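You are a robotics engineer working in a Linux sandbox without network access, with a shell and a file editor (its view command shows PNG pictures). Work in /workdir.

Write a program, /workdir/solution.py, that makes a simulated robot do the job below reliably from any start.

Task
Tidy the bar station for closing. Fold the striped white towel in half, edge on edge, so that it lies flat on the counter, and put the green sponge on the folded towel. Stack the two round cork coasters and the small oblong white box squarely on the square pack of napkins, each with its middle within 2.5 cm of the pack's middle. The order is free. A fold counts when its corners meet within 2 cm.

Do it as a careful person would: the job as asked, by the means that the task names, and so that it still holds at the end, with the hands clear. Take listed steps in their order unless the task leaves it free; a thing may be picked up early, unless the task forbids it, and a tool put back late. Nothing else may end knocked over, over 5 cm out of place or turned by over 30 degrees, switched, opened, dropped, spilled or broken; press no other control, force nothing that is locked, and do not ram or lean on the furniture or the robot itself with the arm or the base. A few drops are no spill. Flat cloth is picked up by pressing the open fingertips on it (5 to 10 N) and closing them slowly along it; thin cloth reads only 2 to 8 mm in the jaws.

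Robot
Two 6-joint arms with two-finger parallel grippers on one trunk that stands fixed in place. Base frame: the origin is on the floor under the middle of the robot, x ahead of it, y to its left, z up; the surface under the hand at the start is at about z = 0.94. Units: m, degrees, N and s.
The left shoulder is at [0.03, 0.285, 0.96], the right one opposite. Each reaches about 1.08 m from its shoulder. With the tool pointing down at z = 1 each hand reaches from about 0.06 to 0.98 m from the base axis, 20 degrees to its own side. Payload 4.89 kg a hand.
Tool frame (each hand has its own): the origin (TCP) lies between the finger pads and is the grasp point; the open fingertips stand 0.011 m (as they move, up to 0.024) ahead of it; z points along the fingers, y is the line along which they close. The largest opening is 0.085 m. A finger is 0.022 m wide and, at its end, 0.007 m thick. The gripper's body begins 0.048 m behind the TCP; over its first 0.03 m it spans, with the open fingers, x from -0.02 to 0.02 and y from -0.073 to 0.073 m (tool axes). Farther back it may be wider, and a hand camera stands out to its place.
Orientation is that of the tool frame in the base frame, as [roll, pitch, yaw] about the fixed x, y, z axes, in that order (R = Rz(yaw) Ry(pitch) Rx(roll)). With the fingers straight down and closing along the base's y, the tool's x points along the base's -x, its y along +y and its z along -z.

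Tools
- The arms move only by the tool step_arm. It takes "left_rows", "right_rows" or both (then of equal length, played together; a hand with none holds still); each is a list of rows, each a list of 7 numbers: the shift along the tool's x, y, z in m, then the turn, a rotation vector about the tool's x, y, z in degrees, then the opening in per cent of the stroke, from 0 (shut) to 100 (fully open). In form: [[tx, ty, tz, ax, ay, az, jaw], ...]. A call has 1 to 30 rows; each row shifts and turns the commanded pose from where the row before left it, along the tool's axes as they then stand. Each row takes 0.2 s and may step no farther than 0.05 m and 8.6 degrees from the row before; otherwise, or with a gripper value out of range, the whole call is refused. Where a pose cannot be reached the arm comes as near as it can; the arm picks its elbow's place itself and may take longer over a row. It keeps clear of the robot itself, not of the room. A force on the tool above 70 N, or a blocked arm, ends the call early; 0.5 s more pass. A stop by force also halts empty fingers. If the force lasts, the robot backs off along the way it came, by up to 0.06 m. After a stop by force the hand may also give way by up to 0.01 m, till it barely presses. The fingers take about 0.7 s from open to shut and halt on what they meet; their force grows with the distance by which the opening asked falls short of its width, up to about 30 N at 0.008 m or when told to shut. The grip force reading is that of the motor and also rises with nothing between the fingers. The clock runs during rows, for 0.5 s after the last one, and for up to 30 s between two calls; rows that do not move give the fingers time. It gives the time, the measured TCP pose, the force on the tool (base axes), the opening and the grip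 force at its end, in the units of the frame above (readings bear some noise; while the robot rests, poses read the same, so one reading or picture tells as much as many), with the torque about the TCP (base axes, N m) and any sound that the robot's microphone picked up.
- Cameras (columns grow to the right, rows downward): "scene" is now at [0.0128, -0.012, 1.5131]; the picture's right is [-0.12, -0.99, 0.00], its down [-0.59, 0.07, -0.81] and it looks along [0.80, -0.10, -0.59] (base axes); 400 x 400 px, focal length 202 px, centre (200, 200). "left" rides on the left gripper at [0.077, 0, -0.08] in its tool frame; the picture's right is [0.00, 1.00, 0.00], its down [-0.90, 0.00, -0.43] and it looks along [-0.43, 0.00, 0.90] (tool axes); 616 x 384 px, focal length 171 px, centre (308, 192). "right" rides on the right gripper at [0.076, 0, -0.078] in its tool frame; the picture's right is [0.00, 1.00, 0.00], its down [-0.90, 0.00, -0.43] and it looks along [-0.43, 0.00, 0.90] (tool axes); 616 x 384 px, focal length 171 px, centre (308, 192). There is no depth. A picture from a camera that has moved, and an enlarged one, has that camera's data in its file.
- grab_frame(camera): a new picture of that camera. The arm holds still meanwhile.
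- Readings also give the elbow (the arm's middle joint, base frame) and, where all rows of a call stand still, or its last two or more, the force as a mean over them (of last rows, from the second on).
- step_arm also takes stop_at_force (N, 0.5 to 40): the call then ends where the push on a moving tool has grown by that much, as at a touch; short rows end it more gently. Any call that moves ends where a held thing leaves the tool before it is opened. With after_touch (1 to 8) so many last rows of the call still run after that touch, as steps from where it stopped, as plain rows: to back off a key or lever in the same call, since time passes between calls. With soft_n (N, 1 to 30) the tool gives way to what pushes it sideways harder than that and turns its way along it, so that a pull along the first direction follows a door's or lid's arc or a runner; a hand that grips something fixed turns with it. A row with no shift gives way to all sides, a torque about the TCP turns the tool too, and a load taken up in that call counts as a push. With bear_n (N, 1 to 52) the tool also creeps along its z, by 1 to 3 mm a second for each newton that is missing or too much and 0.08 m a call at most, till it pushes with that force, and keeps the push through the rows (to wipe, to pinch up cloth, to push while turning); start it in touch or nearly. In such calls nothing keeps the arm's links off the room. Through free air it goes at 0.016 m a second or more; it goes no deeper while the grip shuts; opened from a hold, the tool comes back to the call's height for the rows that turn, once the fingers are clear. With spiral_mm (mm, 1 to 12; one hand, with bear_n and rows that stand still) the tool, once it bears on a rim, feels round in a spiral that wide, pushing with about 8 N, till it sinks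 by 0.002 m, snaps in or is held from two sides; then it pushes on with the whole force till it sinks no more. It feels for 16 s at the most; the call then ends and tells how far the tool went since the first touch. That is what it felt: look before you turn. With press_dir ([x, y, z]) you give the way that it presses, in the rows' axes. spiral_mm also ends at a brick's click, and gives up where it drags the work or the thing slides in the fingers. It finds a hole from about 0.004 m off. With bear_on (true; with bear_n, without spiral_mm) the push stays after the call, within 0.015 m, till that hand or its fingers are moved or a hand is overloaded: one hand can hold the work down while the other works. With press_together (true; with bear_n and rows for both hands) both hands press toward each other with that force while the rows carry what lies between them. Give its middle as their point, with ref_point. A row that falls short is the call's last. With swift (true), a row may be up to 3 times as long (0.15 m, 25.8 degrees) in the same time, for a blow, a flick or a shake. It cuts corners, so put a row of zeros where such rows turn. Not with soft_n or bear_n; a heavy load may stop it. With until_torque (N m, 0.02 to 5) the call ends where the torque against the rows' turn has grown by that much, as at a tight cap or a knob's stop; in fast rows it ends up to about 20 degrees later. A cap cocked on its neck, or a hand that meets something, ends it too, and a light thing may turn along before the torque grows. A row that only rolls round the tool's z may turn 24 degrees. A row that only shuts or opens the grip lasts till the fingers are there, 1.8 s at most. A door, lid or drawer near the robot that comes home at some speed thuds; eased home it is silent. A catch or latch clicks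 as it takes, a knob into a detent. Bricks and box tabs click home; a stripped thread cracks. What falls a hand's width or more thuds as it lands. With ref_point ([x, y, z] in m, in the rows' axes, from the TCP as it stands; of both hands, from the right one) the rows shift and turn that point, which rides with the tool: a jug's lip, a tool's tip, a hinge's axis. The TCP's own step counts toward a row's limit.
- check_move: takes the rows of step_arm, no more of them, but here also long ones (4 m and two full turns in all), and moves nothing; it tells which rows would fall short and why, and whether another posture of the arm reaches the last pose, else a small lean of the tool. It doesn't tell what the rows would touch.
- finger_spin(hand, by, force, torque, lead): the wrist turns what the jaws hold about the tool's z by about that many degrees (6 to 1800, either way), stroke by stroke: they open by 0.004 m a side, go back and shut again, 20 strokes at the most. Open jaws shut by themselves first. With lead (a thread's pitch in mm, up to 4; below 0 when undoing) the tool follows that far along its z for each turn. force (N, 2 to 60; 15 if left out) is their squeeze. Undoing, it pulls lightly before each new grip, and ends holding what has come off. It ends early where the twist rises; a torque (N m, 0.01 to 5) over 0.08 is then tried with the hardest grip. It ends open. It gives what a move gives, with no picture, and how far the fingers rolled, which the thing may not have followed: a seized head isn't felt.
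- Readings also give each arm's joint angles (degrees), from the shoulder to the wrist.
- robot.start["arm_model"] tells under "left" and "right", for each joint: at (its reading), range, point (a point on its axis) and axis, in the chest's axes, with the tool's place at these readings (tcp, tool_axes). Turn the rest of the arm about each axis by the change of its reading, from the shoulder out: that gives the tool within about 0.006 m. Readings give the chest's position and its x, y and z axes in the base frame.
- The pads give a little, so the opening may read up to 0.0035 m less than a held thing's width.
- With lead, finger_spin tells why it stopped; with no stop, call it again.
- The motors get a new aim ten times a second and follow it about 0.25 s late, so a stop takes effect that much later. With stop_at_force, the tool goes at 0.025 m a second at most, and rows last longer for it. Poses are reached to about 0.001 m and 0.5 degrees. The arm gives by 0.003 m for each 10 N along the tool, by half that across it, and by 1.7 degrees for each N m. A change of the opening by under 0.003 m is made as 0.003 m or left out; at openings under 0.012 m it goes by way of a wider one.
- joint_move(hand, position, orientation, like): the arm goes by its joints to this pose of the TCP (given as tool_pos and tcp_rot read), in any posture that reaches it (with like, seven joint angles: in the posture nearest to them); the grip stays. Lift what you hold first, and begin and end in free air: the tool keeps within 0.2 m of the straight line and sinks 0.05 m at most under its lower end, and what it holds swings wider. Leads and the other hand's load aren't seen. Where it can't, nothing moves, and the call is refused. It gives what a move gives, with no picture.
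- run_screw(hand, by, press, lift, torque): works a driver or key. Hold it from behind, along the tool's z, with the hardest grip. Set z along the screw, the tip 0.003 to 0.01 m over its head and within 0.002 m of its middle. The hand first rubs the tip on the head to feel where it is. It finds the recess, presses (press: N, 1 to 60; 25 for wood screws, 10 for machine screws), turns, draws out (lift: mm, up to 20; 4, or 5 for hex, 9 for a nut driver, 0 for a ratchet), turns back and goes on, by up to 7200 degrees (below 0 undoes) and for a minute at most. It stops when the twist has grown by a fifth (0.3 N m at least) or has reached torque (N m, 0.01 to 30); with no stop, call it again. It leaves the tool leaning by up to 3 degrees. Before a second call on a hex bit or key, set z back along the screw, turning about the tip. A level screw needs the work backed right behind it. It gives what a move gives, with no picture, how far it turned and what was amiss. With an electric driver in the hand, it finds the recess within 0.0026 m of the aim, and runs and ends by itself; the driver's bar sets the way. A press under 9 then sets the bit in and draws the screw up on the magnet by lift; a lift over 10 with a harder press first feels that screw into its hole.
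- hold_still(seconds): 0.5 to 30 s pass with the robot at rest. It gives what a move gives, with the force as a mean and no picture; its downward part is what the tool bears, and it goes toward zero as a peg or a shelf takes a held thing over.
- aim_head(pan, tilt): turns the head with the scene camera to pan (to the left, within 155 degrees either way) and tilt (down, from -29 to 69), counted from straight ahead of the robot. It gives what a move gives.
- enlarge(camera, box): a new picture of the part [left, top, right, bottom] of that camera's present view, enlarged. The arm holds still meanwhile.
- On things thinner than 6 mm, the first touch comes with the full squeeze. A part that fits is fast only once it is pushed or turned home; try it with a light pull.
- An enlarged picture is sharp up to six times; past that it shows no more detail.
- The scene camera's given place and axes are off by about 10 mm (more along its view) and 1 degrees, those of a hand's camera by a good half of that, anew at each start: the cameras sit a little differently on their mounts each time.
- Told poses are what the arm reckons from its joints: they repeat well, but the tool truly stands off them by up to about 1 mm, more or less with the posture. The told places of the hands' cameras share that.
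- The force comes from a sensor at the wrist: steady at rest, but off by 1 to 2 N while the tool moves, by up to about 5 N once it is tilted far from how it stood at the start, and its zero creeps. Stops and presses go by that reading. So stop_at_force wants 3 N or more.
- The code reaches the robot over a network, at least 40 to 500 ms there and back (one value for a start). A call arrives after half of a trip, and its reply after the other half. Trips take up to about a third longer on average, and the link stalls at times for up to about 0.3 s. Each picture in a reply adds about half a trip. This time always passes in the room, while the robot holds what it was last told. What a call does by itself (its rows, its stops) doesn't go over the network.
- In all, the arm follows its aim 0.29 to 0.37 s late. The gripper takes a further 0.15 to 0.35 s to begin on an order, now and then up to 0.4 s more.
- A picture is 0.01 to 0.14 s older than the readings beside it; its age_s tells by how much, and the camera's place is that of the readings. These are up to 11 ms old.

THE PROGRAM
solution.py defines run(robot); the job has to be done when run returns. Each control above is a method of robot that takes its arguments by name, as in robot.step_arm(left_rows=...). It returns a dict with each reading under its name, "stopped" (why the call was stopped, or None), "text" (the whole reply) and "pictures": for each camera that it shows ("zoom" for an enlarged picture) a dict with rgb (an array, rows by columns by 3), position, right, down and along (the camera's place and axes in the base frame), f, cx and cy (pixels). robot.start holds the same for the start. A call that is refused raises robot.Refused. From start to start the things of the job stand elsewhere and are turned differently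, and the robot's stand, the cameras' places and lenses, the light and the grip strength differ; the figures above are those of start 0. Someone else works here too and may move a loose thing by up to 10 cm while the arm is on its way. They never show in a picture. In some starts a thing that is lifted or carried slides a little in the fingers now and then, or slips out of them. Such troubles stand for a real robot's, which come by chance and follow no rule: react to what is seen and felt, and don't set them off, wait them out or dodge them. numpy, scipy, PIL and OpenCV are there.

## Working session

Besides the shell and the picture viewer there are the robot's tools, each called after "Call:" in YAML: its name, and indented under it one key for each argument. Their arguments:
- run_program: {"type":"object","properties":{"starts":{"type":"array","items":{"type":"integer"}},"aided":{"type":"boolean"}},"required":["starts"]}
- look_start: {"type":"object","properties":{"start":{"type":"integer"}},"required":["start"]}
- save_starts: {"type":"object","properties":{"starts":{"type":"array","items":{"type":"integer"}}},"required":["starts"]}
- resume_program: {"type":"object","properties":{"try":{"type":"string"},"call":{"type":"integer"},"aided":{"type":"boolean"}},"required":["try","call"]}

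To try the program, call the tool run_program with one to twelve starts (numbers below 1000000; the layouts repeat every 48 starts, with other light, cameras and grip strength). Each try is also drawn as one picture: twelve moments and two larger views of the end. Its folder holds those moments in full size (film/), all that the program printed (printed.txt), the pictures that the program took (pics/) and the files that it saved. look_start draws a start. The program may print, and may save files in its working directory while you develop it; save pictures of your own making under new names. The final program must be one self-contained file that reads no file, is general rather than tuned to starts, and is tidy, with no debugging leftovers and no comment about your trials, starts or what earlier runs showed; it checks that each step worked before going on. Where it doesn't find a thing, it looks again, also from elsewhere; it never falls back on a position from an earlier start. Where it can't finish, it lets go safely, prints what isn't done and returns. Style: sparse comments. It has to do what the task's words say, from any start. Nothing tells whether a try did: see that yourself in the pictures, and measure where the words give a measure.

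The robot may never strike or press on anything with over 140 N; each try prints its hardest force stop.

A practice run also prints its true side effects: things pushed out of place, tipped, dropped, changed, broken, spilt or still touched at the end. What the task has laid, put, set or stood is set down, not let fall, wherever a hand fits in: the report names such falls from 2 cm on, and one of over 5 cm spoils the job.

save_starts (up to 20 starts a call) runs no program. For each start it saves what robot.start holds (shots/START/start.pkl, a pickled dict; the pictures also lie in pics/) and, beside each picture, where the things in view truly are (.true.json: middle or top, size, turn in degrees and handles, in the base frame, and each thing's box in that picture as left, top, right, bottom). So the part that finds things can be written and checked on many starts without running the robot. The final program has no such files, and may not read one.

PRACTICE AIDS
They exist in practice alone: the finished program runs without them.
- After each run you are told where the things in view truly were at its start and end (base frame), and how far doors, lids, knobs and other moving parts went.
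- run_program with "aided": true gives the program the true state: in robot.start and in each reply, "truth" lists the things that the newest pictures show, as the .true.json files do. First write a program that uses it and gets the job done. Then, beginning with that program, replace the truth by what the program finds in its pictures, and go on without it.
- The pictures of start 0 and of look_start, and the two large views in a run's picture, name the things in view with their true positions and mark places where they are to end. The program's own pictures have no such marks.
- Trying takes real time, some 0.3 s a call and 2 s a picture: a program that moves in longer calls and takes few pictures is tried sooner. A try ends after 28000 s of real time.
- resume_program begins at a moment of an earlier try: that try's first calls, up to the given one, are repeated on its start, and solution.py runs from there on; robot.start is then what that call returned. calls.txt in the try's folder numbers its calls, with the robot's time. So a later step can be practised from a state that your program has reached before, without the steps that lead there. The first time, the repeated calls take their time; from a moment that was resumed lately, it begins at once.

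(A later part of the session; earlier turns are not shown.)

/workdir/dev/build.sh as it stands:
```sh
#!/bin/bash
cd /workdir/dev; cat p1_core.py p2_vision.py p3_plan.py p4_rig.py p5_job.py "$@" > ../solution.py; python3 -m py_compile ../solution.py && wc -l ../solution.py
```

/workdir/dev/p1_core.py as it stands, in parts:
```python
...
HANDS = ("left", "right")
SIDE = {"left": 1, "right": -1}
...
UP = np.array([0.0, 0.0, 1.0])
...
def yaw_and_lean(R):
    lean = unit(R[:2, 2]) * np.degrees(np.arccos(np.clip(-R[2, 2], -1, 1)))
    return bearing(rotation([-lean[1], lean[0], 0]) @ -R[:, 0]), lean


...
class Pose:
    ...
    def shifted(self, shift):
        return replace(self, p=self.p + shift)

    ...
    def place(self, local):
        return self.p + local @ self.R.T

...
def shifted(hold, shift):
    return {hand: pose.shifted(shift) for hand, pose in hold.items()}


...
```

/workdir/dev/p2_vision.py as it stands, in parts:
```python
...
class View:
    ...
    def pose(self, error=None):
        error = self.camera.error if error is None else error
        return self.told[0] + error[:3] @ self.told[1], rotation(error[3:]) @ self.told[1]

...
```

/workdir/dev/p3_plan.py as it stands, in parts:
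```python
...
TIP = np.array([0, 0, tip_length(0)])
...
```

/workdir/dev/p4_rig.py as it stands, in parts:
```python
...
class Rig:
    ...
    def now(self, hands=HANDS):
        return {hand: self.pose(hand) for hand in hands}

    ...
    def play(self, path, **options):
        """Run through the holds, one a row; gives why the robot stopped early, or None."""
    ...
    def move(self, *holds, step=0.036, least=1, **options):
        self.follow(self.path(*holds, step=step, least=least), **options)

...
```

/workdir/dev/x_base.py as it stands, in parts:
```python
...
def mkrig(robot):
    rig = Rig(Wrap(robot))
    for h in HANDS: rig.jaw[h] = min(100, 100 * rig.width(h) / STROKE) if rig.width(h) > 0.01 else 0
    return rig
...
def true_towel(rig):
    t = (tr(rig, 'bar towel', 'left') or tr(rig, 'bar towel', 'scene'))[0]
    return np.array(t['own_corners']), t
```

View /workdir/m1.png

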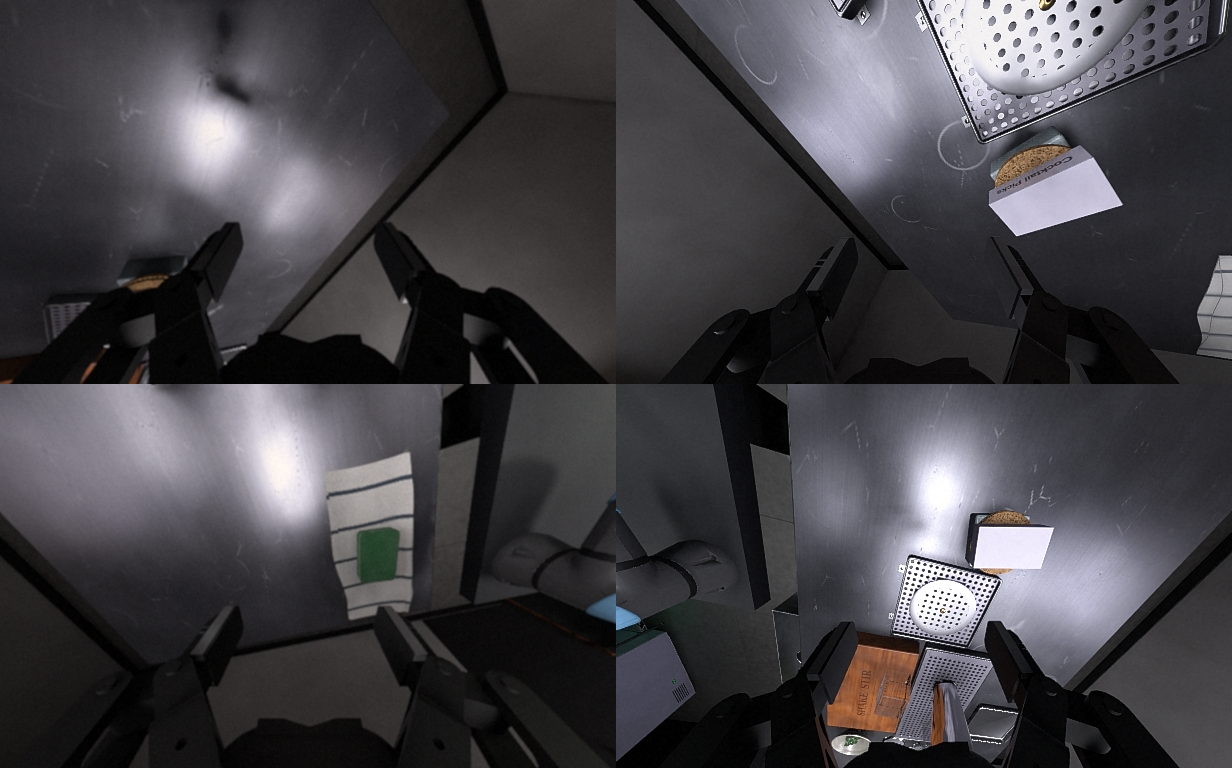

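Call:
run_program:
  starts: [299,300,301,302,303,304,305,306,307,308,309,310]

```text
start 299: the program ran to its end; ended at 247 s after 125 calls; force stops 0; side effects: none; picture: runs/079_start299/film.png
truly, at the start (base frame, m): bar towel middle [0.594, 0.231, 0.941], its own corners [[0.74, 0.073, 0.941], [0.742, 0.375, 0.941], [0.458, 0.383, 0.941], [0.456, 0.082, 0.943]], 100% lying open; mixing counter top [0.81, -0.6, 0.94], turned 90.0 degrees; coaster middle [0.571, -0.101, 0.943], turned -53.0 degrees; napkin pack middle [0.706, -0.007, 0.96], turned -169.0 degrees; coaster middle [0.53, -0.259, 0.943], turned 136.0 degrees; cocktail pick box middle [1.053, 0.183, 0.955], turned 90.0 degrees; sponge middle [0.857, 0.233, 0.956]; rinser plate middle [0.745, -0.288, 0.963], slid to -0.0 (shut 0.0, open 0.006)
truly, at the end (base frame, m): bar towel middle [0.559, 0.229, 0.942], its own corners [[0.626, 0.077, 0.943], [0.62, 0.379, 0.943], [0.638, 0.375, 0.941], [0.627, 0.073, 0.941]], 54% lying open; napkin pack middle [0.706, -0.007, 0.96], turned -170.0 degrees; coaster middle [0.707, -0.007, 0.989], turned 146.0 degrees; cocktail pick box middle [0.705, -0.011, 1.007], turned 100.0 degrees; sponge middle [0.566, 0.227, 0.958]; ice block middle [0.69, -0.508, 1.01], turned 85.0 degrees; cutting board middle [0.629, -0.584, 0.96], turned 92.0 degrees
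truly, parts that move: rinser plate slides from 0 (shut) to 6 (open) mm: -0 at the start, -0 to -0 on the way, -0 at the end

start 300: the program ran to its end; ended at 216 s after 121 calls; force stops 0; side effects: none; picture: runs/079_start300/film.png
truly, at the start (base frame, m): bar towel middle [0.544, 0.281, 0.941], its own corners [[0.69, 0.123, 0.941], [0.692, 0.425, 0.941], [0.408, 0.433, 0.941], [0.406, 0.132, 0.943]], 100% lying open; coaster middle [0.553, -0.047, 0.943], turned 4.0 degrees; napkin pack middle [0.825, -0.102, 0.96], turned 29.0 degrees; coaster middle [0.456, -0.201, 0.943], turned 144.0 degrees; cocktail pick box middle [0.833, 0.063, 0.955], turned 90.0 degrees; sponge middle [0.993, 0.404, 0.956]; rinser plate middle [0.695, -0.238, 0.963], slid to -0.0 (shut 0.0, open 0.006); ice block middle [0.64, -0.458, 1.01], turned 85.0 degrees; small shaker tin middle [0.775, -0.475, 1.183], turned 90.0 degrees; shaker tin middle [0.775, -0.475, 1.05], turned 90.0 degrees; cutting board middle [0.579, -0.534, 0.96], turned 92.0 degrees
truly, at the end (base frame, m): bar towel middle [0.505, 0.287, 0.942], its own corners [[0.576, 0.128, 0.941], [0.572, 0.43, 0.943], [0.561, 0.447, 0.941], [0.585, 0.146, 0.941]], 53% lying open; mixing counter top [0.76, -0.55, 0.94], turned 90.0 degrees; coaster middle [0.825, -0.104, 0.983], turned -7.0 degrees; napkin pack middle [0.825, -0.102, 0.96], turned 29.0 degrees; coaster middle [0.826, -0.104, 0.989], turned 132.0 degrees; cocktail pick box middle [0.825, -0.104, 1.007], turned 119.0 degrees; sponge middle [0.51, 0.287, 0.958]; ice block middle [0.64, -0.458, 1.01], turned 85.0 degrees; cutting board middle [0.579, -0.534, 0.96], turned 92.0 degrees; small shaker tin middle [0.775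, -0.475, 1.183], turned 90.0 degrees; rinser plate middle [0.695, -0.238, 0.963], slid to -0.0 (shut 0.0, open 0.006); shaker tin middle [0.775, -0.475, 1.05], turned 90.0 degrees
truly, parts that move: rinser plate slides from 0 (shut) to 6 (open) mm: -0 at the start, -0 to -0 on the way, -0 at the end

start 301: the program ran to its end; ended at 262 s after 123 calls; force stops 0; side effects: none; picture: runs/079_start301/film.png
truly, at the start (base frame, m): bar towel middle [0.594, 0.281, 0.941], its own corners [[0.74, 0.123, 0.941], [0.742, 0.425, 0.941], [0.458, 0.433, 0.941], [0.456, 0.132, 0.943]], 100% lying open; mixing counter top [0.81, -0.55, 0.94], turned 90.0 degrees; coaster middle [0.636, -0.051, 0.943], turned 82.0 degrees; napkin pack middle [0.914, -0.029, 0.96], turned -19.0 degrees; coaster middle [0.553, -0.256, 0.943], turned 136.0 degrees; cocktail pick box middle [0.838, 0.093, 0.955], turned 90.0 degrees; sponge middle [0.898, 0.292, 0.956]
truly, at the end (base frame, m): bar towel middle [0.553, 0.28, 0.942], its own corners [[0.623, 0.123, 0.942], [0.628, 0.425, 0.943], [0.622, 0.428, 0.941], [0.612, 0.127, 0.941]], 51% lying open; mixing counter top [0.81, -0.55, 0.94], turned 90.0 degrees; coaster middle [0.914, -0.031, 0.983], turned 82.0 degrees; napkin pack middle [0.914, -0.029, 0.96], turned -19.0 degrees; coaster middle [0.914, -0.033, 0.989], turned 144.0 degrees; cocktail pick box middle [0.916, -0.032, 1.007], turned 71.0 degrees; sponge middle [0.558, 0.278, 0.958]; cutting board middle [0.629, -0.534, 0.96], turned 92.0 degrees; ice block middle [0.69, -0.458, 1.01], turned 85.0 degrees
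truly, parts that move: rinser plate slides from 0 (shut) to 6 (open) mm: -0 at the start, -0 to -0 on the way, -0 at the end

start 302: the program ran to its end; ended at 235 s after 122 calls; force stops 0; side effects: none; picture: runs/079_start302/film.png
truly, at the start (base frame, m): bar towel middle [0.544, 0.232, 0.941], its own corners [[0.689, 0.074, 0.941], [0.692, 0.375, 0.941], [0.408, 0.383, 0.941], [0.406, 0.082, 0.943]], 100% lying open; coaster middle [0.545, -0.104, 0.943], turned 134.0 degrees; napkin pack middle [0.816, 0.126, 0.96], turned -31.0 degrees; coaster middle [0.504, -0.285, 0.943], turned 43.0 degrees; cocktail pick box middle [0.932, 0.247, 0.955], turned 90.0 degrees; sponge middle [0.931, 0.342, 0.956]; rinser plate middle [0.695, -0.288, 0.963], slid to -0.0 (shut 0.0, open 0.006)
truly, at the end (base frame, m): bar towel middle [0.503, 0.231, 0.942], its own corners [[0.57, 0.074, 0.943], [0.575, 0.376, 0.943], [0.575, 0.377, 0.941], [0.565, 0.076, 0.941]], 50% lying open; coaster middle [0.815, 0.124, 0.983], turned 122.0 degrees; napkin pack middle [0.816, 0.126, 0.96], turned -31.0 degrees; coaster middle [0.815, 0.123, 0.989], turned 52.0 degrees; cocktail pick box middle [0.814, 0.123, 1.007], turned 59.0 degrees; sponge middle [0.508, 0.231, 0.958]; ice block middle [0.64, -0.508, 1.01], turned 85.0 degrees; cutting board middle [0.579, -0.584, 0.96], turned 92.0 degrees; rinser plate middle [0.695, -0.288, 0.963], slid to -0.0 (shut 0.0, open 0.006); small shaker tin middle [0.775, -0.525, 1.183], turned 90.0 degrees
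truly, parts that move: rinser plate slides from 0 (shut) to 6 (open) mm: -0 at the start, -0 to -0 on the way, -0 at the end

start 303: the program ran to its end; ended at 261 s after 136 calls; force stops 0; side effects: none; picture: runs/079_start303/film.png
truly, at the start (base frame, m): bar towel middle [0.594, 0.281, 0.941], its own corners [[0.74, 0.123, 0.941], [0.742, 0.425, 0.941], [0.458, 0.433, 0.941], [0.456, 0.132, 0.943]], 100% lying open; mixing counter top [0.81, -0.55, 0.94], turned 90.0 degrees; coaster middle [0.509, -0.1, 0.943], turned -52.0 degrees; napkin pack middle [0.679, -0.081, 0.96], turned 54.0 degrees; coaster middle [0.506, -0.248, 0.943], turned -16.0 degrees; cocktail pick box middle [0.796, 0.325, 0.955], turned 90.0 degrees; sponge middle [1.004, 0.233, 0.956]; rinser plate middle [0.745, -0.238, 0.963], slid to -0.0 (shut 0.0, open 0.006)
truly, at the end (base frame, m): bar towel middle [0.551, 0.287, 0.943], its own corners [[0.622, 0.131, 0.943], [0.624, 0.433, 0.942], [0.612, 0.439, 0.941], [0.617, 0.137, 0.941]], 49% lying open; mixing counter top [0.81, -0.55, 0.94], turned 90.0 degrees; coaster middle [0.682, -0.08, 0.983], turned -84.0 degrees; napkin pack middle [0.679, -0.081, 0.96], turned 54.0 degrees; coaster middle [0.681, -0.079, 0.989], turned -38.0 degrees; cocktail pick box middle [0.68, -0.08, 1.007], turned 54.0 degrees; sponge middle [0.557, 0.293, 0.958]; cutting board middle [0.629, -0.534, 0.96], turned 92.0 degrees; ice block middle [0.69, -0.458, 1.01], turned 85.0 degrees
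truly, parts that move: rinser plate slides from 0 (shut) to 6 (open) mm: -0 at the start, -0 to -0 on the way, -0 at the end
Trouble: the fingers met something on their way down

start 304: the program ran to its end; ended at 274 s after 135 calls; force stops 0; side effects: none; picture: runs/079_start304/film.png
truly, at the start (base frame, m): bar towel middle [0.544, 0.131, 0.941], its own corners [[0.69, -0.027, 0.941], [0.692, 0.275, 0.941], [0.408, 0.283, 0.941], [0.406, -0.018, 0.943]], 100% lying open; mixing counter top [0.76, -0.7, 0.94], turned 90.0 degrees; coaster middle [0.507, -0.155, 0.943], turned -10.0 degrees; napkin pack middle [0.871, -0.219, 0.96], turned 28.0 degrees; coaster middle [0.469, -0.314, 0.943], turned 76.0 degrees; cocktail pick box middle [0.987, 0.124, 0.955], turned 90.0 degrees; sponge middle [0.999, -0.012, 0.956]; rinser plate middle [0.695, -0.388, 0.963], slid to -0.0 (shut 0.0, open 0.006)
truly, at the end (base frame, m): bar towel middle [0.504, 0.134, 0.942], its own corners [[0.573, -0.023, 0.942], [0.576, 0.279, 0.943], [0.574, 0.281, 0.941], [0.563, -0.02, 0.941]], 50% lying open; coaster middle [0.873, -0.22, 0.983], turned -31.0 degrees; napkin pack middle [0.871, -0.219, 0.96], turned 28.0 degrees; coaster middle [0.87, -0.22, 0.989], turned 63.0 degrees; cocktail pick box middle [0.871, -0.219, 1.007], turned 29.0 degrees; sponge middle [0.508, 0.132, 0.958]; ice block middle [0.64, -0.608, 1.01], turned 85.0 degrees; rinser plate middle [0.695, -0.388, 0.963], slid to -0.0 (shut 0.0, open 0.006); cutting board middle [0.579, -0.684, 0.96], turned 92.0 degrees
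truly, parts that move: rinser plate slides from 0 (shut) to 6 (open) mm: -0 at the start, -0 to -0 on the way, -0 at the end
Trouble: the fingers met something on their way down

start 305: the program ran to its end; ended at 258 s after 121 calls; force stops 0; side effects: none; picture: runs/079_start305/film.png
truly, at the start (base frame, m): bar towel middle [0.544, 0.231, 0.941], its own corners [[0.69, 0.073, 0.941], [0.692, 0.375, 0.941], [0.408, 0.383, 0.941], [0.406, 0.082, 0.943]], 100% lying open; coaster middle [0.48, 0.001, 0.943], turned 49.0 degrees; napkin pack middle [0.875, -0.05, 0.96], turned 179.0 degrees; coaster middle [0.506, -0.199, 0.943], turned 170.0 degrees; cocktail pick box middle [0.994, -0.035, 0.955], turned 90.0 degrees; sponge middle [0.824, 0.156, 0.956]; rinser plate middle [0.695, -0.288, 0.963], slid to -0.0 (shut 0.0, open 0.006)
truly, at the end (base frame, m): bar towel middle [0.502, 0.233, 0.942], its own corners [[0.569, 0.077, 0.943], [0.576, 0.378, 0.943], [0.573, 0.38, 0.941], [0.563, 0.079, 0.941]], 50% lying open; coaster middle [0.874, -0.052, 0.989], turned 71.0 degrees; napkin pack middle [0.875, -0.05, 0.96], turned 179.0 degrees; coaster middle [0.875, -0.051, 0.983], turned 148.0 degrees; cocktail pick box middle [0.874, -0.05, 1.007], turned 88.0 degrees; sponge middle [0.506, 0.234, 0.958]; ice block middle [0.64, -0.508, 1.01], turned 85.0 degrees; cutting board middle [0.579, -0.584, 0.96], turned 92.0 degrees; rinser plate middle [0.695, -0.288, 0.963], slid to -0.0 (shut 0.0, open 0.006); small shaker tin middle [0.775, -0.525, 1.183], turned 90.0 degrees
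truly, parts that move: rinser plate slides from 0 (shut) to 6 (open) mm: -0 at the start, -0 to -0 on the way, -0 at the end

start 306: the program ran to its end; ended at 303 s after 125 calls; force stops 0; side effects: none; picture: runs/079_start306/film.png
truly, at the start (base frame, m): bar towel middle [0.544, 0.231, 0.941], its own corners [[0.69, 0.073, 0.941], [0.692, 0.375, 0.941], [0.408, 0.383, 0.941], [0.406, 0.082, 0.943]], 100% lying open; coaster middle [0.455, -0.069, 0.943], turned -152.0 degrees; napkin pack middle [0.899, -0.104, 0.96], turned -118.0 degrees; coaster middle [0.516, -0.226, 0.943], turned -107.0 degrees; cocktail pick box middle [0.763, -0.081, 0.955], turned 90.0 degrees; sponge middle [0.982, 0.253, 0.956]; rinser plate middle [0.695, -0.288, 0.963], slid to -0.0 (shut 0.0, open 0.006); ice block middle [0.64, -0.508, 1.01], turned 85.0 degrees; small shaker tin middle [0.775, -0.525, 1.183], turned 90.0 degrees; shaker tin middle [0.775, -0.525, 1.05], turned 90.0 degrees
truly, at the end (base frame, m): bar towel middle [0.509, 0.234, 0.942], its own corners [[0.578, 0.077, 0.943], [0.576, 0.379, 0.943], [0.577, 0.386, 0.941], [0.58, 0.084, 0.941]], 54% lying open; coaster middle [0.898, -0.106, 0.989], turned -174.0 degrees; napkin pack middle [0.899, -0.104, 0.96], turned -118.0 degrees; coaster middle [0.898, -0.106, 0.983], turned -119.0 degrees; cocktail pick box middle [0.9, -0.106, 1.007], turned 62.0 degrees; sponge middle [0.512, 0.232, 0.958]; ice block middle [0.64, -0.508, 1.01], turned 85.0 degrees; cutting board middle [0.579, -0.584, 0.96], turned 92.0 degrees; rinser plate middle [0.695, -0.288, 0.963], slid to -0.0 (shut 0.0, open 0.006); small shaker tin middle [0.775, -0.525, 1.183], turned 90.0 degrees
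truly, parts that move: rinser plate slides from 0 (shut) to 6 (open) mm: -0 at the start, -0 to -0 on the way, -0 at the end

start 307: the program ran to its end; ended at 235 s after 123 calls; force stops 0; side effects: none; picture: runs/079_start307/film.png
truly, at the start (base frame, m): bar towel middle [0.544, 0.231, 0.941], its own corners [[0.69, 0.073, 0.941], [0.692, 0.375, 0.941], [0.408, 0.383, 0.941], [0.406, 0.082, 0.943]], 100% lying open; coaster middle [0.448, -0.023, 0.943], turned -119.0 degrees; napkin pack middle [0.835, 0.025, 0.96], turned -124.0 degrees; coaster middle [0.445, -0.252, 0.943], turned 160.0 degrees; cocktail pick box middle [0.937, 0.312, 0.955], turned 90.0 degrees; sponge middle [0.759, 0.276, 0.956]; rinser plate middle [0.695, -0.288, 0.963], slid to -0.0 (shut 0.0, open 0.006)
truly, at the end (base frame, m): bar towel middle [0.503, 0.235, 0.943], its own corners [[0.573, 0.079, 0.943], [0.574, 0.381, 0.943], [0.566, 0.386, 0.941], [0.568, 0.084, 0.941]], 49% lying open; coaster middle [0.835, 0.024, 0.983], turned -139.0 degrees; napkin pack middle [0.835, 0.025, 0.96], turned -124.0 degrees; coaster middle [0.833, 0.024, 0.989], turned 151.0 degrees; cocktail pick box middle [0.836, 0.025, 1.007], turned 56.0 degrees; sponge middle [0.503, 0.242, 0.958]; ice block middle [0.64, -0.508, 1.01], turned 85.0 degrees; cutting board middle [0.579, -0.584, 0.96], turned 92.0 degrees; rinser plate middle [0.695, -0.288, 0.963], slid to -0.0 (shut 0.0, open 0.006); small shaker tin middle [0.775, -0.525, 1.183], turned 90.0 degrees
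truly, parts that move: rinser plate slides from 0 (shut) to 6 (open) mm: -0 at the start, -0 to -0 on the way, -0 at the end

start 308: the program ran to its end; ended at 220 s after 120 calls; force stops 0; side effects: none; picture: runs/079_start308/film.png
truly, at the start (base frame, m): bar towel middle [0.544, 0.231, 0.941], its own corners [[0.69, 0.073, 0.941], [0.692, 0.375, 0.941], [0.408, 0.383, 0.941], [0.406, 0.082, 0.943]], 100% lying open; mixing counter top [0.76, -0.6, 0.94], turned 90.0 degrees; coaster middle [0.529, -0.023, 0.943], turned 63.0 degrees; napkin pack middle [0.67, -0.098, 0.96], turned -62.0 degrees; coaster middle [0.521, -0.305, 0.943], turned -98.0 degrees; cocktail pick box middle [0.846, 0.031, 0.955], turned 90.0 degrees; sponge middle [0.816, 0.122, 0.956]; rinser plate middle [0.695, -0.288, 0.963], slid to -0.0 (shut 0.0, open 0.006); ice block middle [0.64, -0.508, 1.01], turned 85.0 degrees; small shaker tin middle [0.775, -0.525, 1.183], turned 90.0 degrees; shaker tin middle [0.775, -0.525, 1.05], turned 90.0 degrees
truly, at the end (base frame, m): bar towel middle [0.503, 0.231, 0.942], its own corners [[0.573, 0.074, 0.943], [0.578, 0.376, 0.943], [0.571, 0.379, 0.941], [0.564, 0.077, 0.941]], 51% lying open; mixing counter top [0.76, -0.6, 0.94], turned 90.0 degrees; coaster middle [0.672, -0.096, 0.983], turned 63.0 degrees; napkin pack middle [0.67, -0.098, 0.96], turned -62.0 degrees; coaster middle [0.672, -0.095, 0.989], turned -101.0 degrees; cocktail pick box middle [0.671, -0.095, 1.007], turned 118.0 degrees; sponge middle [0.505, 0.23, 0.958]; ice block middle [0.64, -0.508, 1.01], turned 85.0 degrees; cutting board middle [0.579, -0.584, 0.96], turned 92.0 degrees; rinser plate middle [0.695, -0.288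, 0.963], slid to -0.0 (shut 0.0, open 0.006); small shaker tin middle [0.775, -0.525, 1.183], turned 90.0 degrees
truly, parts that move: rinser plate slides from 0 (shut) to 6 (open) mm: -0 at the start, -0 to -0 on the way, -0 at the end

start 309: the program ran to its end; ended at 269 s after 133 calls; force stops 0; side effects: none; picture: runs/079_start309/film.png
truly, at the start (base frame, m): bar towel middle [0.544, 0.231, 0.941], its own corners [[0.69, 0.073, 0.941], [0.692, 0.375, 0.941], [0.408, 0.383, 0.941], [0.406, 0.082, 0.943]], 100% lying open; coaster middle [0.481, -0.036, 0.943], turned 159.0 degrees; napkin pack middle [0.625, -0.057, 0.96], turned 43.0 degrees; coaster middle [0.512, -0.235, 0.943], turned 53.0 degrees; cocktail pick box middle [0.889, -0.068, 0.955], turned 90.0 degrees; sponge middle [0.75, 0.189, 0.956]; rinser plate middle [0.695, -0.288, 0.963], slid to -0.0 (shut 0.0, open 0.006); ice block middle [0.64, -0.508, 1.01], turned 85.0 degrees; small shaker tin middle [0.775, -0.525, 1.183], turned 90.0 degrees; shaker tin middle [0.775, -0.525, 1.05], turned 90.0 degrees; cutting board middle [0.579, -0.584, 0.96], turned 92.0 degrees
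truly, at the end (base frame, m): bar towel middle [0.512, 0.231, 0.942], its own corners [[0.572, 0.072, 0.943], [0.58, 0.374, 0.943], [0.59, 0.38, 0.941], [0.581, 0.079, 0.941]], 55% lying open; coaster middle [0.627, -0.057, 0.983], turned 168.0 degrees; napkin pack middle [0.625, -0.057, 0.96], turned 43.0 degrees; coaster middle [0.626, -0.057, 0.989], turned 52.0 degrees; cocktail pick box middle [0.626, -0.059, 1.007], turned 133.0 degrees; sponge middle [0.52, 0.231, 0.958]; ice block middle [0.64, -0.508, 1.01], turned 85.0 degrees; cutting board middle [0.579, -0.584, 0.96], turned 92.0 degrees; rinser plate middle [0.695, -0.288, 0.963], slid to -0.0 (shut 0.0, open 0.006); small shaker tin middle [0.775, -0.525, 1.183], turned 90.0 degrees
truly, parts that move: rinser plate slides from 0 (shut) to 6 (open) mm: -0 at the start, -0 to -0 on the way, -0 at the end
Trouble: the fingers met something on their way down

start 310: the program ran to its end; ended at 250 s after 123 calls; force stops 0; side effects: none; picture: runs/079_start310/film.png
truly, at the start (base frame, m): bar towel middle [0.544, 0.181, 0.941], its own corners [[0.69, 0.023, 0.941], [0.692, 0.325, 0.941], [0.408, 0.333, 0.941], [0.406, 0.032, 0.943]], 100% lying open; coaster middle [0.466, -0.035, 0.943], turned 88.0 degrees; napkin pack middle [0.881, -0.116, 0.96], turned -121.0 degrees; coaster middle [0.47, -0.205, 0.943], turned 6.0 degrees; cocktail pick box middle [1.0, 0.094, 0.955], turned 90.0 degrees; sponge middle [0.796, 0.221, 0.956]; rinser plate middle [0.695, -0.338, 0.963], slid to -0.0 (shut 0.0, open 0.006)
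truly, at the end (base frame, m): bar towel middle [0.5, 0.179, 0.942], its own corners [[0.57, 0.023, 0.943], [0.571, 0.325, 0.943], [0.566, 0.328, 0.941], [0.567, 0.027, 0.941]], 50% lying open; coaster middle [0.88, -0.117, 0.989], turned 35.0 degrees; napkin pack middle [0.881, -0.116, 0.96], turned -121.0 degrees; coaster middle [0.881, -0.117, 0.983], turned -19.0 degrees; cocktail pick box middle [0.882, -0.117, 1.007], turned 60.0 degrees; sponge middle [0.501, 0.179, 0.958]; ice block middle [0.64, -0.558, 1.01], turned 85.0 degrees; cutting board middle [0.579, -0.634, 0.96], turned 92.0 degrees; rinser plate middle [0.695, -0.338, 0.963], slid to -0.0 (shut 0.0, open 0.006); small shaker tin middle [0.775, -0.575, 1.183], turned 90.0 degrees
truly, parts that move: rinser plate slides from 0 (shut) to 6 (open) mm: -0 at the start, -0 to -0 on the way, -0 at the end
```

```bash
cd /workdir/dev; for s in 299 300 309 302; do sed -n 16,26p ../runs/079_start$s/calls.txt | tr '\n' ';'; echo; done; cat > x18.py <<'EOF'

def run(robot):
    rig = mkrig(robot)
    def rd(): return {h: (rig.pose(h).R.T @ rig.state[h + '_force'], rig.pose(h).R.T @ rig.state[h + '_wrist_torque']) for h in HANDS}
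    a = rd(); P = rig.now(); rig.play([rig.now()] * 3); b = rd()
    K = true_towel(rig)[0]
    rig.move(shifted(rig.now(), 0.01 * UP), least=2); rig.play([rig.now()] * 3); c = rd()
    for h in HANDS:
        i = sorted(range(4), key=lambda k: -SIDE[h] * K[k][1])[:2]; tip = P[h].place(TIP); mid = K[i].mean(0)
        s = np.sign(P[h].R[0, 1])
        print(h, 'lean', yaw_and_lean(P[h].R)[1], 'tip-mid mm', ((tip - mid) * 1000).round(1), 'z %.4f' % P[h].p[2], 'F', (a[h][0] - c[h][0]).round(1), (b[h][0] - c[h][0]).round(1),
              'far-near N: %.1f %.1f' % tuple(-s * (x[h][1] - c[h][1])[0] / 0.022 for x in (a, b)), 'T', (b[h][1] - c[h][1]), 'y is far' if s > 0 else 'y is near')
EOF
./build.sh x_base.py x18.py
```

```text
16 39.3 s step_arm;17 39.5 s grab_frame;18 39.7 s grab_frame;19 42.4 s step_arm;20 44.6 s step_arm;21 46.6 s step_arm;22 48.0 s step_arm;23 61.7 s step_arm;24 63.5 s step_arm;25 66.5 s step_arm;26 67.7 s step_arm;
16 38.3 s step_arm;17 38.4 s grab_frame;18 38.4 s grab_frame;19 40.9 s step_arm;20 43.0 s step_arm;21 45.0 s step_arm;22 46.2 s step_arm;23 53.7 s step_arm;24 55.4 s step_arm;25 58.2 s step_arm;26 59.3 s step_arm;
16 43.7 s step_arm;17 44.0 s grab_frame;18 44.5 s grab_frame;19 47.4 s step_arm;20 49.7 s step_arm;21 52.1 s step_arm;22 53.7 s step_arm;23 62.7 s step_arm;24 64.7 s step_arm;25 67.8 s step_arm;26 69.2 s step_arm;
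16 38.9 s step_arm;17 39.1 s grab_frame;18 39.3 s grab_frame;19 41.9 s step_arm;20 43.9 s step_arm;21 46.0 s step_arm;22 47.4 s step_arm;23 57.2 s step_arm;24 59.0 s step_arm;25 62.0 s step_arm;26 63.1 s step_arm;
1550 ../solution.py
```

Call:
resume_program:
  try: "079_start300"
  call: 22
  aided: true

```text
start 300: the program ran to its end; ended at 50 s after 4 calls; force stops 0; side effects: none; picture: runs/080_start300/film.png
truly, at the start (base frame, m): bar towel middle [0.544, 0.281, 0.941], its own corners [[0.69, 0.123, 0.941], [0.692, 0.425, 0.941], [0.408, 0.433, 0.941], [0.406, 0.132, 0.943]], 100% lying open; coaster middle [0.553, -0.047, 0.943], turned 4.0 degrees; napkin pack middle [0.825, -0.102, 0.96], turned 29.0 degrees; coaster middle [0.456, -0.201, 0.943], turned 144.0 degrees; cocktail pick box middle [0.833, 0.063, 0.955], turned 90.0 degrees; sponge middle [0.993, 0.404, 0.956]; rinser plate middle [0.695, -0.238, 0.963], slid to -0.0 (shut 0.0, open 0.006); ice block middle [0.64, -0.458, 1.01], turned 85.0 degrees; small shaker tin middle [0.775, -0.475, 1.183], turned 90.0 degrees; shaker tin middle [0.775, -0.475, 1.05], turned 90.0 degrees; cutting board middle [0.579, -0.534, 0.96], turned 92.0 degrees
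truly, at the end (base frame, m): bar towel middle [0.544, 0.281, 0.941], its own corners [[0.69, 0.123, 0.941], [0.692, 0.425, 0.941], [0.408, 0.433, 0.941], [0.406, 0.132, 0.943]], 100% lying open; coaster middle [0.553, -0.047, 0.943], turned 4.0 degrees; napkin pack middle [0.825, -0.102, 0.96], turned 29.0 degrees; coaster middle [0.456, -0.201, 0.943], turned 144.0 degrees; sponge middle [0.993, 0.404, 0.956]; rinser plate middle [0.695, -0.238, 0.963], slid to -0.0 (shut 0.0, open 0.006)
truly, parts that move: rinser plate slides from 0 (shut) to 6 (open) mm: -0 at the start, -0 to -0 on the way, -0 at the end
left lean [0.002 0.1  ] tip-mid mm [  4.8 -24.   -0.7] z 0.9640 F [  0.5  -1.1 -10.1] [ 0.3 -1.1 -9.9] far-near N: -2.2 -2.2 T [ 0.049 -0.051 -0.02 ] y is far
right lean [0.102 0.098] tip-mid mm [-0.3 25.  -1.4] z 0.9643 F [ 0.5 -0.2 -7.1] [ 0.2  0.1 -7.1] far-near N: -3.2 -2.2 T [-0.049  0.061 -0.03 ] y is near
```

Call:
resume_program:
  try: "079_start299"
  call: 22
  aided: true

```text
start 299: the program ran to its end; ended at 53 s after 4 calls; force stops 0; side effects: none; picture: runs/081_start299/film.png
truly, at the start (base frame, m): bar towel middle [0.594, 0.231, 0.941], its own corners [[0.74, 0.073, 0.941], [0.742, 0.375, 0.941], [0.458, 0.383, 0.941], [0.456, 0.082, 0.943]], 100% lying open; mixing counter top [0.81, -0.6, 0.94], turned 90.0 degrees; coaster middle [0.571, -0.101, 0.943], turned -53.0 degrees; napkin pack middle [0.706, -0.007, 0.96], turned -169.0 degrees; coaster middle [0.53, -0.259, 0.943], turned 136.0 degrees; cocktail pick box middle [1.053, 0.183, 0.955], turned 90.0 degrees; sponge middle [0.857, 0.233, 0.956]; rinser plate middle [0.745, -0.288, 0.963], slid to -0.0 (shut 0.0, open 0.006)
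truly, at the end (base frame, m): bar towel middle [0.594, 0.231, 0.941], its own corners [[0.74, 0.073, 0.941], [0.742, 0.375, 0.941], [0.458, 0.383, 0.941], [0.456, 0.082, 0.943]], 100% lying open; coaster middle [0.571, -0.101, 0.943], turned -53.0 degrees; napkin pack middle [0.706, -0.007, 0.96], turned -169.0 degrees; coaster middle [0.53, -0.259, 0.943], turned 136.0 degrees; sponge middle [0.857, 0.233, 0.956]; rinser plate middle [0.745, -0.288, 0.963], slid to -0.0 (shut 0.0, open 0.006)
truly, parts that move: rinser plate slides from 0 (shut) to 6 (open) mm: -0 at the start, -0 to -0 on the way, -0 at the end
left lean [0.206 0.194] tip-mid mm [  5.  -23.8  -0.6] z 0.9641 F [ 0.4 -0.4 -7.4] [ 0.1 -0.5 -7.7] far-near N: -4.5 -3.6 T [ 0.08  -0.002 -0.05 ] y is far
right lean [ 0.295 -0.208] tip-mid mm [-1.  23.3 -1.4] z 0.9643 F [ 0.7 -0.1 -6.6] [ 0.6 -0.1 -6.2] far-near N: -2.3 -3.2 T [-0.07  -0.018 -0.02 ] y is near
```

Call:
resume_program:
  try: "079_start302"
  call: 22
  aided: true

```text
start 302: the program ran to its end; ended at 52 s after 4 calls; force stops 0; side effects: none; picture: runs/082_start302/film.png
truly, at the start (base frame, m): bar towel middle [0.544, 0.232, 0.941], its own corners [[0.689, 0.074, 0.941], [0.692, 0.375, 0.941], [0.408, 0.383, 0.941], [0.406, 0.082, 0.943]], 100% lying open; coaster middle [0.545, -0.104, 0.943], turned 134.0 degrees; napkin pack middle [0.816, 0.126, 0.96], turned -31.0 degrees; coaster middle [0.504, -0.285, 0.943], turned 43.0 degrees; cocktail pick box middle [0.932, 0.247, 0.955], turned 90.0 degrees; sponge middle [0.931, 0.342, 0.956]; rinser plate middle [0.695, -0.288, 0.963], slid to -0.0 (shut 0.0, open 0.006)
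truly, at the end (base frame, m): bar towel middle [0.544, 0.232, 0.941], its own corners [[0.689, 0.074, 0.941], [0.692, 0.375, 0.941], [0.408, 0.383, 0.941], [0.406, 0.082, 0.943]], 100% lying open; coaster middle [0.545, -0.104, 0.943], turned 134.0 degrees; napkin pack middle [0.816, 0.126, 0.96], turned -31.0 degrees; coaster middle [0.504, -0.285, 0.943], turned 43.0 degrees; cocktail pick box middle [0.932, 0.247, 0.955], turned 90.0 degrees; sponge middle [0.931, 0.342, 0.956]; rinser plate middle [0.695, -0.288, 0.963], slid to -0.0 (shut 0.0, open 0.006)
truly, parts that move: rinser plate slides from 0 (shut) to 6 (open) mm: -0 at the start, -0 to -0 on the way, -0 at the end
left lean [ 0.092 -0.303] tip-mid mm [  3.9 -24.2  -0.3] z 0.9644 F [ 0.2 -0.4 -7.7] [ 0.1 -0.5 -7.3] far-near N: -1.4 -0.9 T [ 0.021  0.039 -0.03 ] y is far
right lean [0.103 0.097] tip-mid mm [-0.4 24.6 -1.9] z 0.9638 F [ 0.1 -0.3 -7.2] [-0.  -0.3 -7.5] far-near N: -5.3 -5.8 T [-0.127  0.103 -0.01 ] y is near
```

Call:
resume_program:
  try: "079_start309"
  call: 22
  aided: true

```text
start 309: the program ran to its end; ended at 59 s after 4 calls; force stops 0; side effects: none; picture: runs/083_start309/film.png
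truly, at the start (base frame, m): bar towel middle [0.544, 0.231, 0.941], its own corners [[0.69, 0.073, 0.941], [0.692, 0.375, 0.941], [0.408, 0.383, 0.941], [0.406, 0.082, 0.943]], 100% lying open; coaster middle [0.481, -0.036, 0.943], turned 159.0 degrees; napkin pack middle [0.625, -0.057, 0.96], turned 43.0 degrees; coaster middle [0.512, -0.235, 0.943], turned 53.0 degrees; cocktail pick box middle [0.889, -0.068, 0.955], turned 90.0 degrees; sponge middle [0.75, 0.189, 0.956]; rinser plate middle [0.695, -0.288, 0.963], slid to -0.0 (shut 0.0, open 0.006); ice block middle [0.64, -0.508, 1.01], turned 85.0 degrees; small shaker tin middle [0.775, -0.525, 1.183], turned 90.0 degrees; shaker tin middle [0.775, -0.525, 1.05], turned 90.0 degrees; cutting board middle [0.579, -0.584, 0.96], turned 92.0 degrees
truly, at the end (base frame, m): bar towel middle [0.544, 0.231, 0.941], its own corners [[0.69, 0.073, 0.941], [0.692, 0.375, 0.941], [0.408, 0.383, 0.941], [0.406, 0.082, 0.943]], 100% lying open; coaster middle [0.481, -0.036, 0.943], turned 159.0 degrees; napkin pack middle [0.625, -0.057, 0.96], turned 43.0 degrees; coaster middle [0.512, -0.235, 0.943], turned 53.0 degrees; sponge middle [0.75, 0.189, 0.956]; rinser plate middle [0.695, -0.288, 0.963], slid to -0.0 (shut 0.0, open 0.006)
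truly, parts that move: rinser plate slides from 0 (shut) to 6 (open) mm: -0 at the start, -0 to -0 on the way, -0 at the end
left lean [-0.093  0.302] tip-mid mm [  5.5 -22.6  -0.7] z 0.9640 F [-0.3 -0.7 -7.5] [-0.1 -0.6 -7.3] far-near N: -0.0 -1.4 T [ 0.031  0.019 -0.02 ] y is far
right lean [ 0.095 -0.202] tip-mid mm [ 0.9 22.4 -2. ] z 0.9637 F [ 1.1 -1.  -6.7] [ 0.7 -0.9 -6.7] far-near N: -11.0 -10.9 T [-0.241 -0.034 -0.011] y is near
```

```bash
cd /workdir/dev; ./build.sh; cmp ../solution.py old/final_g.py && echo restored
```

```text
1480 ../solution.py
restored
```

```bash
cd /workdir/dev; grep -n -i "jaw\|bear" x[1-9].py x1[0-2].py e[1-6].py | cut -c1-190 | head -50; for f in $(ls -d ../runs/0[0-4]*_start* | awk -F_ '!s[$1]++'); do echo "$(basename $f) $(grep -h '^PINCH_JAW' $f/solution.py | cut -d= -f2) $(grep -h 'with_jaw(rig.now(), 0)' $f/solution.py | grep bear | sed 's/.*least=//' | cut -c1-60)"; done | awk '{k=$0; sub(/^[^ ]* /,"",k); if(k!=p)print; p=k}'
```

```text
x1.py:5:    def H(d, h, lean=35, jaw=0):
x1.py:6:        return {hand: standing(attitude(bearing(-SIDE[hand] * line), lean * across), jaw, tip, pose.place(tip)[:2] + d * across, COUNTER + h) for hand, pose in pinch.items()}
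x2.py:11:    rig.play([rig.now()] * 2 + rig.path(shifted(rig.now(), at(d)), step=0.012), bear_n=6); st(rig, 'pulled')
x2.py:16:    global PINCH_JAW, PINCH_INSET, PINCH_TWIST, LAY_LEAN
x2.py:18:    PINCH_JAW, PINCH_INSET, LAY_LEAN, d = {3: (32, 0.03, 0, None), 33: (32, 0.02, 20, None), 5: (40, 0.02, 0, None), 8: (25, 0.025, 20, None), 23: (36, 0.02, 20, None),
x2.py:24:    print(s, PINCH_JAW, PINCH_INSET, LAY_LEAN, {h: np.round(np.hstack(yaw_and_lean(p.R))) for h, p in hold.items()})
x3.py:15:        hold = {h: beside(thing, rotation(at(-lean * line)) @ attitude(bearing(-SIDE[h] * line) + SIDE[h] * twist, -inw * SIDE[h] * line), -SIDE[h] * line, gap / 1000) for h in HAND
x3.py:17:        rig.play([rig.now()] * 5, bear_n=force, press_together=True); F0 = np.array([rig.state[h + '_force'] for h in HANDS])
x5.py:2:    global PINCH_BIAS, PINCH_JAW
x5.py:4:    PINCH_JAW, PINCH_BIAS = dict(zip((1,2,3,4,5,6,7,8,9,11,12,13), [(j, b / 1000) for j, b in [*itertools.product((38, 42), (-3.5, -1.5, 0.5, 2.5, 5.5)), (45, -2), (45, 2)]]))[s]
x5.py:12:            gaps(true_towel(rig)[0], K0, across, f'jaw {PINCH_JAW} {PINCH_BIAS:.4f} hang w {[rig.width(h) for h in HANDS]}')
x6.py:6:        hover = with_jaw(shifted(backed(L[0], 0.05), 0.075 * UP), 100)
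x6.py:12:            rows[h + '_rows'] = np.array([[*(a.R.T @ (b.p - a.p)), *rotation_vector(a.R.T @ b.R), np.clip(b.jaw, 0, 100)] for a, b in zip(Q, Q[1:])]).tolist()
x9.py:3:    global PINCH_JAW, PINCH_BIAS
x9.py:11:        PINCH_JAW, force, rows = v = VARS[(k + s) % len(VARS)]; PINCH_BIAS = 0
x9.py:16:            rig.play([rig.now()] * 3, bear_n=force); down = rig.now(); K1 = corners()[0]
x9.py:17:            rig.play(rig.path(with_jaw(rig.now(), 0), least=rows) + [with_jaw(rig.now(), 0)], bear_n=force); shut = rig.now(); K2 = corners()[0]; w2 = [rig.width(h) for h in HANDS]
x9.py:22:            rig.move(shifted(shut, 0.004 * UP), step=0.008); rig.play([rig.now()] * 3, bear_n=6)
x9.py:23:            rig.play(rig.path(with_jaw(rig.now(), 80), least=8), bear_n=6)
x10.py:13:    def at_(d, z, lean): return {h: standing(attitude(bearing(across) - SIDE[h] * 90, lean * across), 0, TIP, xy + d * across, COUNTER + z) for h, xy in places.items()}
x11.py:30:        rig.move(backed(rig.now(), -0.021), step=0.008); rig.play([rig.now()] * 3, bear_n=6)
x11.py:31:        rig.play(rig.path({h: replace(p, jaw=hold[h].jaw + 14) for h, p in rig.now().items()}, least=7), bear_n=6)
x12.py:9:        rig.play([rig.now(hold)] * 2, bear_n=force); st(rig, 'bear')
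x12.py:10:        rig.play(rig.path(shifted(rig.now(hold), at(shift)), step=0.003), bear_n=force); st(rig, 'drag')
e1.py:20:        b.move(right=(None, None, j), hold=3); b.show(f'jaw{j}', h)
e2.py:1:def touch(b, h, R, xy, jaw, z0=0.99):
e2.py:2:    b.move(**{h:([xy[0], xy[1], z0], R, jaw)}, n=4)
e2.py:4:    b.show(f'touch j{jaw}', h)
e2.py:21:    b.move(right=(None,None), n=3, bear_n=15); b.show('bear',h)
e2.py:23:    b.move(right=(p+[0,0.02,0],None), n=8, bear_n=15); b.show('drag',h)
e2.py:29:    b.move(right=(None, None, 92), hold=3); b.show('jaw', h)
e2.py:45:    o=b.call('step_arm',left_rows=[[0,0,0,0,0,0,50]]*8,right_rows=[[0,0,0,0,0,0,50]]*8,bear_n=6,press_together=True); b.show('press','left','right'); print(o['text'][-300:])
e2.py:46:    o=b.move(left=(b.pose('left')[0]+[0,0,0.03],RL), right=(b.pose('right')[0]+[0,0,0.03],RR),n=6,bear_n=6,press_together=True); b.show('lift','left','right'); print(o['text'][-300:
e2.py:48:    o=b.move(left=(b.pose('left')[0]+[0.2,0.05,0],RL), right=(b.pose('right')[0]+[0.2,0.05,0],RR),n=16,bear_n=6,press_together=True); b.show('carry','left','right'); print(o['text']
e3.py:9:    b.move(**{h:(None,None,None) for h in P},n=3,bear_n=7); b.show('bear',*P)
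e3.py:10:    b.move(**{h:(None,None,0) for h in P},n=12,hold=2,bear_n=7); b.show('shut',*P)
e4.py:20:        o=b.call('step_arm',left_rows=[[0,0,0,0,0,0,0]]*6,right_rows=[[0,0,0,0,0,0,0]]*6,bear_n=6,press_together=True)
e4.py:22:        k=dict(bear_n=6,press_together=True)
e5.py:4:def tipdrag(b,h,pt,R,d,F,name,jaw=0):
e5.py:6:    b.move(**{h:(p+[0,0,0.1],R,jaw)}); b.move(**{h:(p+[0,0,0.02],R,jaw)})
e5.py:9:    o=b.move(**{h:(q+d,R)},step=0.01,bear_n=F,press_dir=dn); print(name,'drag',np.array(o[h+'_tool_pos'])-q,o[h+'_force'],o['stopped'])
e5.py:32:    b.move(**{h:(None,None,None) for h in P},n=3,bear_n=7); b.show('bear',*P)
e5.py:33:    b.move(**{h:(None,None,0) for h in P},n=6,hold=1,bear_n=7); b.show('shut',*P); towel(b,'pinched')
002_start1  
011_start1  55, 0.03, 0.0 7) + [with_jaw(rig.now(), 0)], bear_n=7)
015_start0  55, 0.03, 0.0, 0 7) + [with_jaw(rig.now(), 0)], bear_n=7)
021_start10  32, 0.023, 0.0025 7) + [with_jaw(rig.now(), 0)], bear_n=7)
024_start1  42, 0.023, 0.001 7) + [with_jaw(rig.now(), 0)], bear_n=7)
025_start0  44, 0.023, 0.0015 7) + [with_jaw(rig.now(), 0)], bear_n=7)
rows) + [with_jaw(rig.now(), 0)], bear_n=force); shut = rig.
037_start49  44, 0.023, 0.0015 7) + [with_jaw(rig.now(), 0)], bear_n=7)grep: ../runs/002_start1/solution.py: No such file or directory
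grep: ../runs/002_start1/solution.py: No such file or directory
```

```bash
cd /workdir/dev; cat x9.py; for d in $(grep -l 'VARS' ../runs/0*/solution.py | xargs -n1 dirname); do echo $d; cat $d/printed.txt | cut -c1-200; done | head -70
```

```text
VARS = [(30, 7, 7), (37, 7, 7), (44, 7, 7), (52, 7, 7), (62, 7, 9), (44, 10, 7), (44, 5, 7), (37, 10, 7)]
def run(robot):
    global PINCH_JAW, PINCH_BIAS
    s = which(robot); rng = np.random.default_rng(int(time.time() * 1000) % 100000)
    job = true_job(robot); rig = job.rig; K0 = job.corners; out = []
    def corners():
        t = [t for t in rig.state['truth'] if t['name'] == 'bar towel'][0]
        return np.array(t['own_corners']), t['top_z']
    rig.travel(above(job.scene.pinch_plan(K0))); rig.robot.grab_frame(camera='left'); rig.grip(HANDS, 100, 1)
    for k in range(10):
        PINCH_JAW, force, rows = v = VARS[(k + s) % len(VARS)]; PINCH_BIAS = 0
        K, top = corners(); across = job.scene.middle_line(K[:, :2])[1]
        hold = {h: p.shifted(at(across * rng.uniform(-0.004, 0.005))) for h, p in job.scene.pinch_plan(K[:, :2]).items()}
        try:
            rig.move(backed(hold, 0.03), shifted(hold, 0.012 * UP), step=0.02); rig.touch_down(hold, 0.004)
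            rig.play([rig.now()] * 3, bear_n=force); down = rig.now(); K1 = corners()[0]
            rig.play(rig.path(with_jaw(rig.now(), 0), least=rows) + [with_jaw(rig.now(), 0)], bear_n=force); shut = rig.now(); K2 = corners()[0]; w2 = [rig.width(h) for h in HANDS]
            stop = rig.play(rig.path(backed(rig.now(), 0.025), step=0.008) + [backed(rig.now(), 0.025)])
            out.append(dict(v=v, k=k, K0=K, top=top, K1=K1, K2=K2, K3=corners()[0], w2=w2, w3=[rig.width(h) for h in HANDS], stop=stop, across=across,
                            down={h: p.place(TIP) for h, p in down.items()}, up={h: rig.pose(h).place(TIP) for h in HANDS}))
            pickle.dump(out, open('samples.pkl', 'wb'))
            rig.move(shifted(shut, 0.004 * UP), step=0.008); rig.play([rig.now()] * 3, bear_n=6)
            rig.play(rig.path(with_jaw(rig.now(), 80), least=8), bear_n=6)
            rig.move(shifted(rig.now(), 0.03 * UP))
        except Trouble as t:
            print(k, t); job.let_go()
../runs/036_start49
../runs/036_start50
../runs/036_start51
../runs/036_start52
../runs/036_start53
../runs/036_start54
../runs/036_start55
../runs/036_start56
```

```bash
cd /workdir/dev; cat x11.py; echo ----; cat ana11.py; python3 ana11.py 2>&1 | tail -45 | cut -c1-170
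```

```text
# ======== experiment
import pickle
LAY = ((0, 0.175), (0.005, 0.145), (0.08, 0.105), (0.13, 0.06), (0.165, 0.012))
def run(robot):
    job = Job(robot); rig = job.rig; out = []
    job.survey()
    def truth():
        t = [t for t in rig.state['truth'] if t['name'] == 'bar towel']
        return (np.array(t[0]['own_corners']), t[0]['top_z']) if t else None
    def dump(): pickle.dump(out, open('samples.pkl', 'wb'))
    n = 0
    for _ in range(12):
        if hindrance := job.scene.hindrance(job.corners): job.bring(*hindrance, ())
        pull = job.scene.pull_plan(job.corners)
        if not job.hover_over_towel(pull[0] if pull else job.scene.pinch_plan(job.corners)): continue
        if pull:
            job.drag(*pull); job.find_towel(); continue
        way = job.scene.lay_plan(job.corners); rec = dict(n=n, seen0=job.corners, true0=truth(), across=job.scene.middle_line(job.corners)[1]); out.append(rec)
        hold = job.scene.pinch_plan(job.corners)
        job.pinch(hold)
        views = rig.look(); towel = job.things['towel']
        others = [thing for thing in job.things.values() if thing.kind not in ("towel", "sponge")]
        outline = cloth_outline(views, others, replace(towel, size=tuple(np.subtract(towel.size, (0.06, 0.06, 0)))))
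        rec.update(outline=outline, true1=truth(), tips=[p.place(TIP) for p in rig.now().values()], lean=[yaw_and_lean(p.R) for p in hold.values()], towel=towel.__dict__,
                   views=[dict(rgb=v.rgb.astype('u1'), told=v.told, focal=v.focal, centre=v.centre, clear=v.clear, error=v.camera.error, tint=v.camera.tint) for v in views]); dump()
        n += 1
        if n == 4:
            job.lay(way); job.find_towel(); rig.grip(HANDS, 100, 1); rec['true2'] = truth(); dump(); return
        rig.move(backed(rig.now(), -0.021), step=0.008); rig.play([rig.now()] * 3, bear_n=6)
        rig.play(rig.path({h: replace(p, jaw=hold[h].jaw + 14) for h, p in rig.now().items()}, least=7), bear_n=6)
        rig.move(backed(rig.now(), 0.05), step=0.02)
----
from lib import *
import sys
def sides(K, tips):
    a,b=[t[:2] for t in tips]; line=unit(a-b); across=spin(-90)@line
    loc=np.column_stack([(K[:,:2]-(a+b)/2)@line,(K[:,:2]-a)@across]); out=[]
    for s in (1,-1):
        q=loc[loc[:,0]*s>0]
        if len(q)!=2: out+= [np.nan]*2; continue
        q=q[np.argsort(q[:,1])]; out+=[q[1,1]+q[0,1], q[1,0]-q[0,0]]
    return np.array(out)*1000
for d in sorted(glob.glob(f'/workdir/runs/{sys.argv[1]}_*')):
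    print(d[-10:])
    for r in pickle.load(open(d+'/samples.pkl','rb')):
        if 'tips' not in r: continue
        K0=r['true0'][0]; dep=sorted(np.linalg.norm(K0-np.roll(K0,1,0),axis=1))
        m=sides(quadrangle(r['outline']),r['tips']) if r['outline'] is not None else np.full(4,np.nan); t=sides(r['true1'][0],r['tips'])
        fin=''
        if r.get('true2'):
            K=r['true2'][0]; line=spin(90)@r['across']; c=K0[:,:2].mean(0); o=[]
            for s in (1,-1):
                i=[k for k in range(4) if (K0[k,:2]-c)@line*s>0]; near,far=sorted(i,key=lambda k:K0[k,:2]@r['across']); dd=(K[far]-K[near])[:2]; o+=[dd@r['across'],dd@line]
            fin=np.round(np.array(o)*1000)
        print(' ',r['n'],'sides',np.round(np.array(dep[:2])*1000),'top',r['true0'][1],'lean',[round(norm(l[1])) for l in r['lean']],'meas',np.round(m),'true',np.round(t),'final',fin)
Traceback (most recent call last):
  File "/workdir/dev/ana11.py", line 11, in <module>
    for d in sorted(glob.glob(f'/workdir/runs/{sys.argv[1]}_*')):
                                               ~~~~~~~~^^^
IndexError: list index out of range
```

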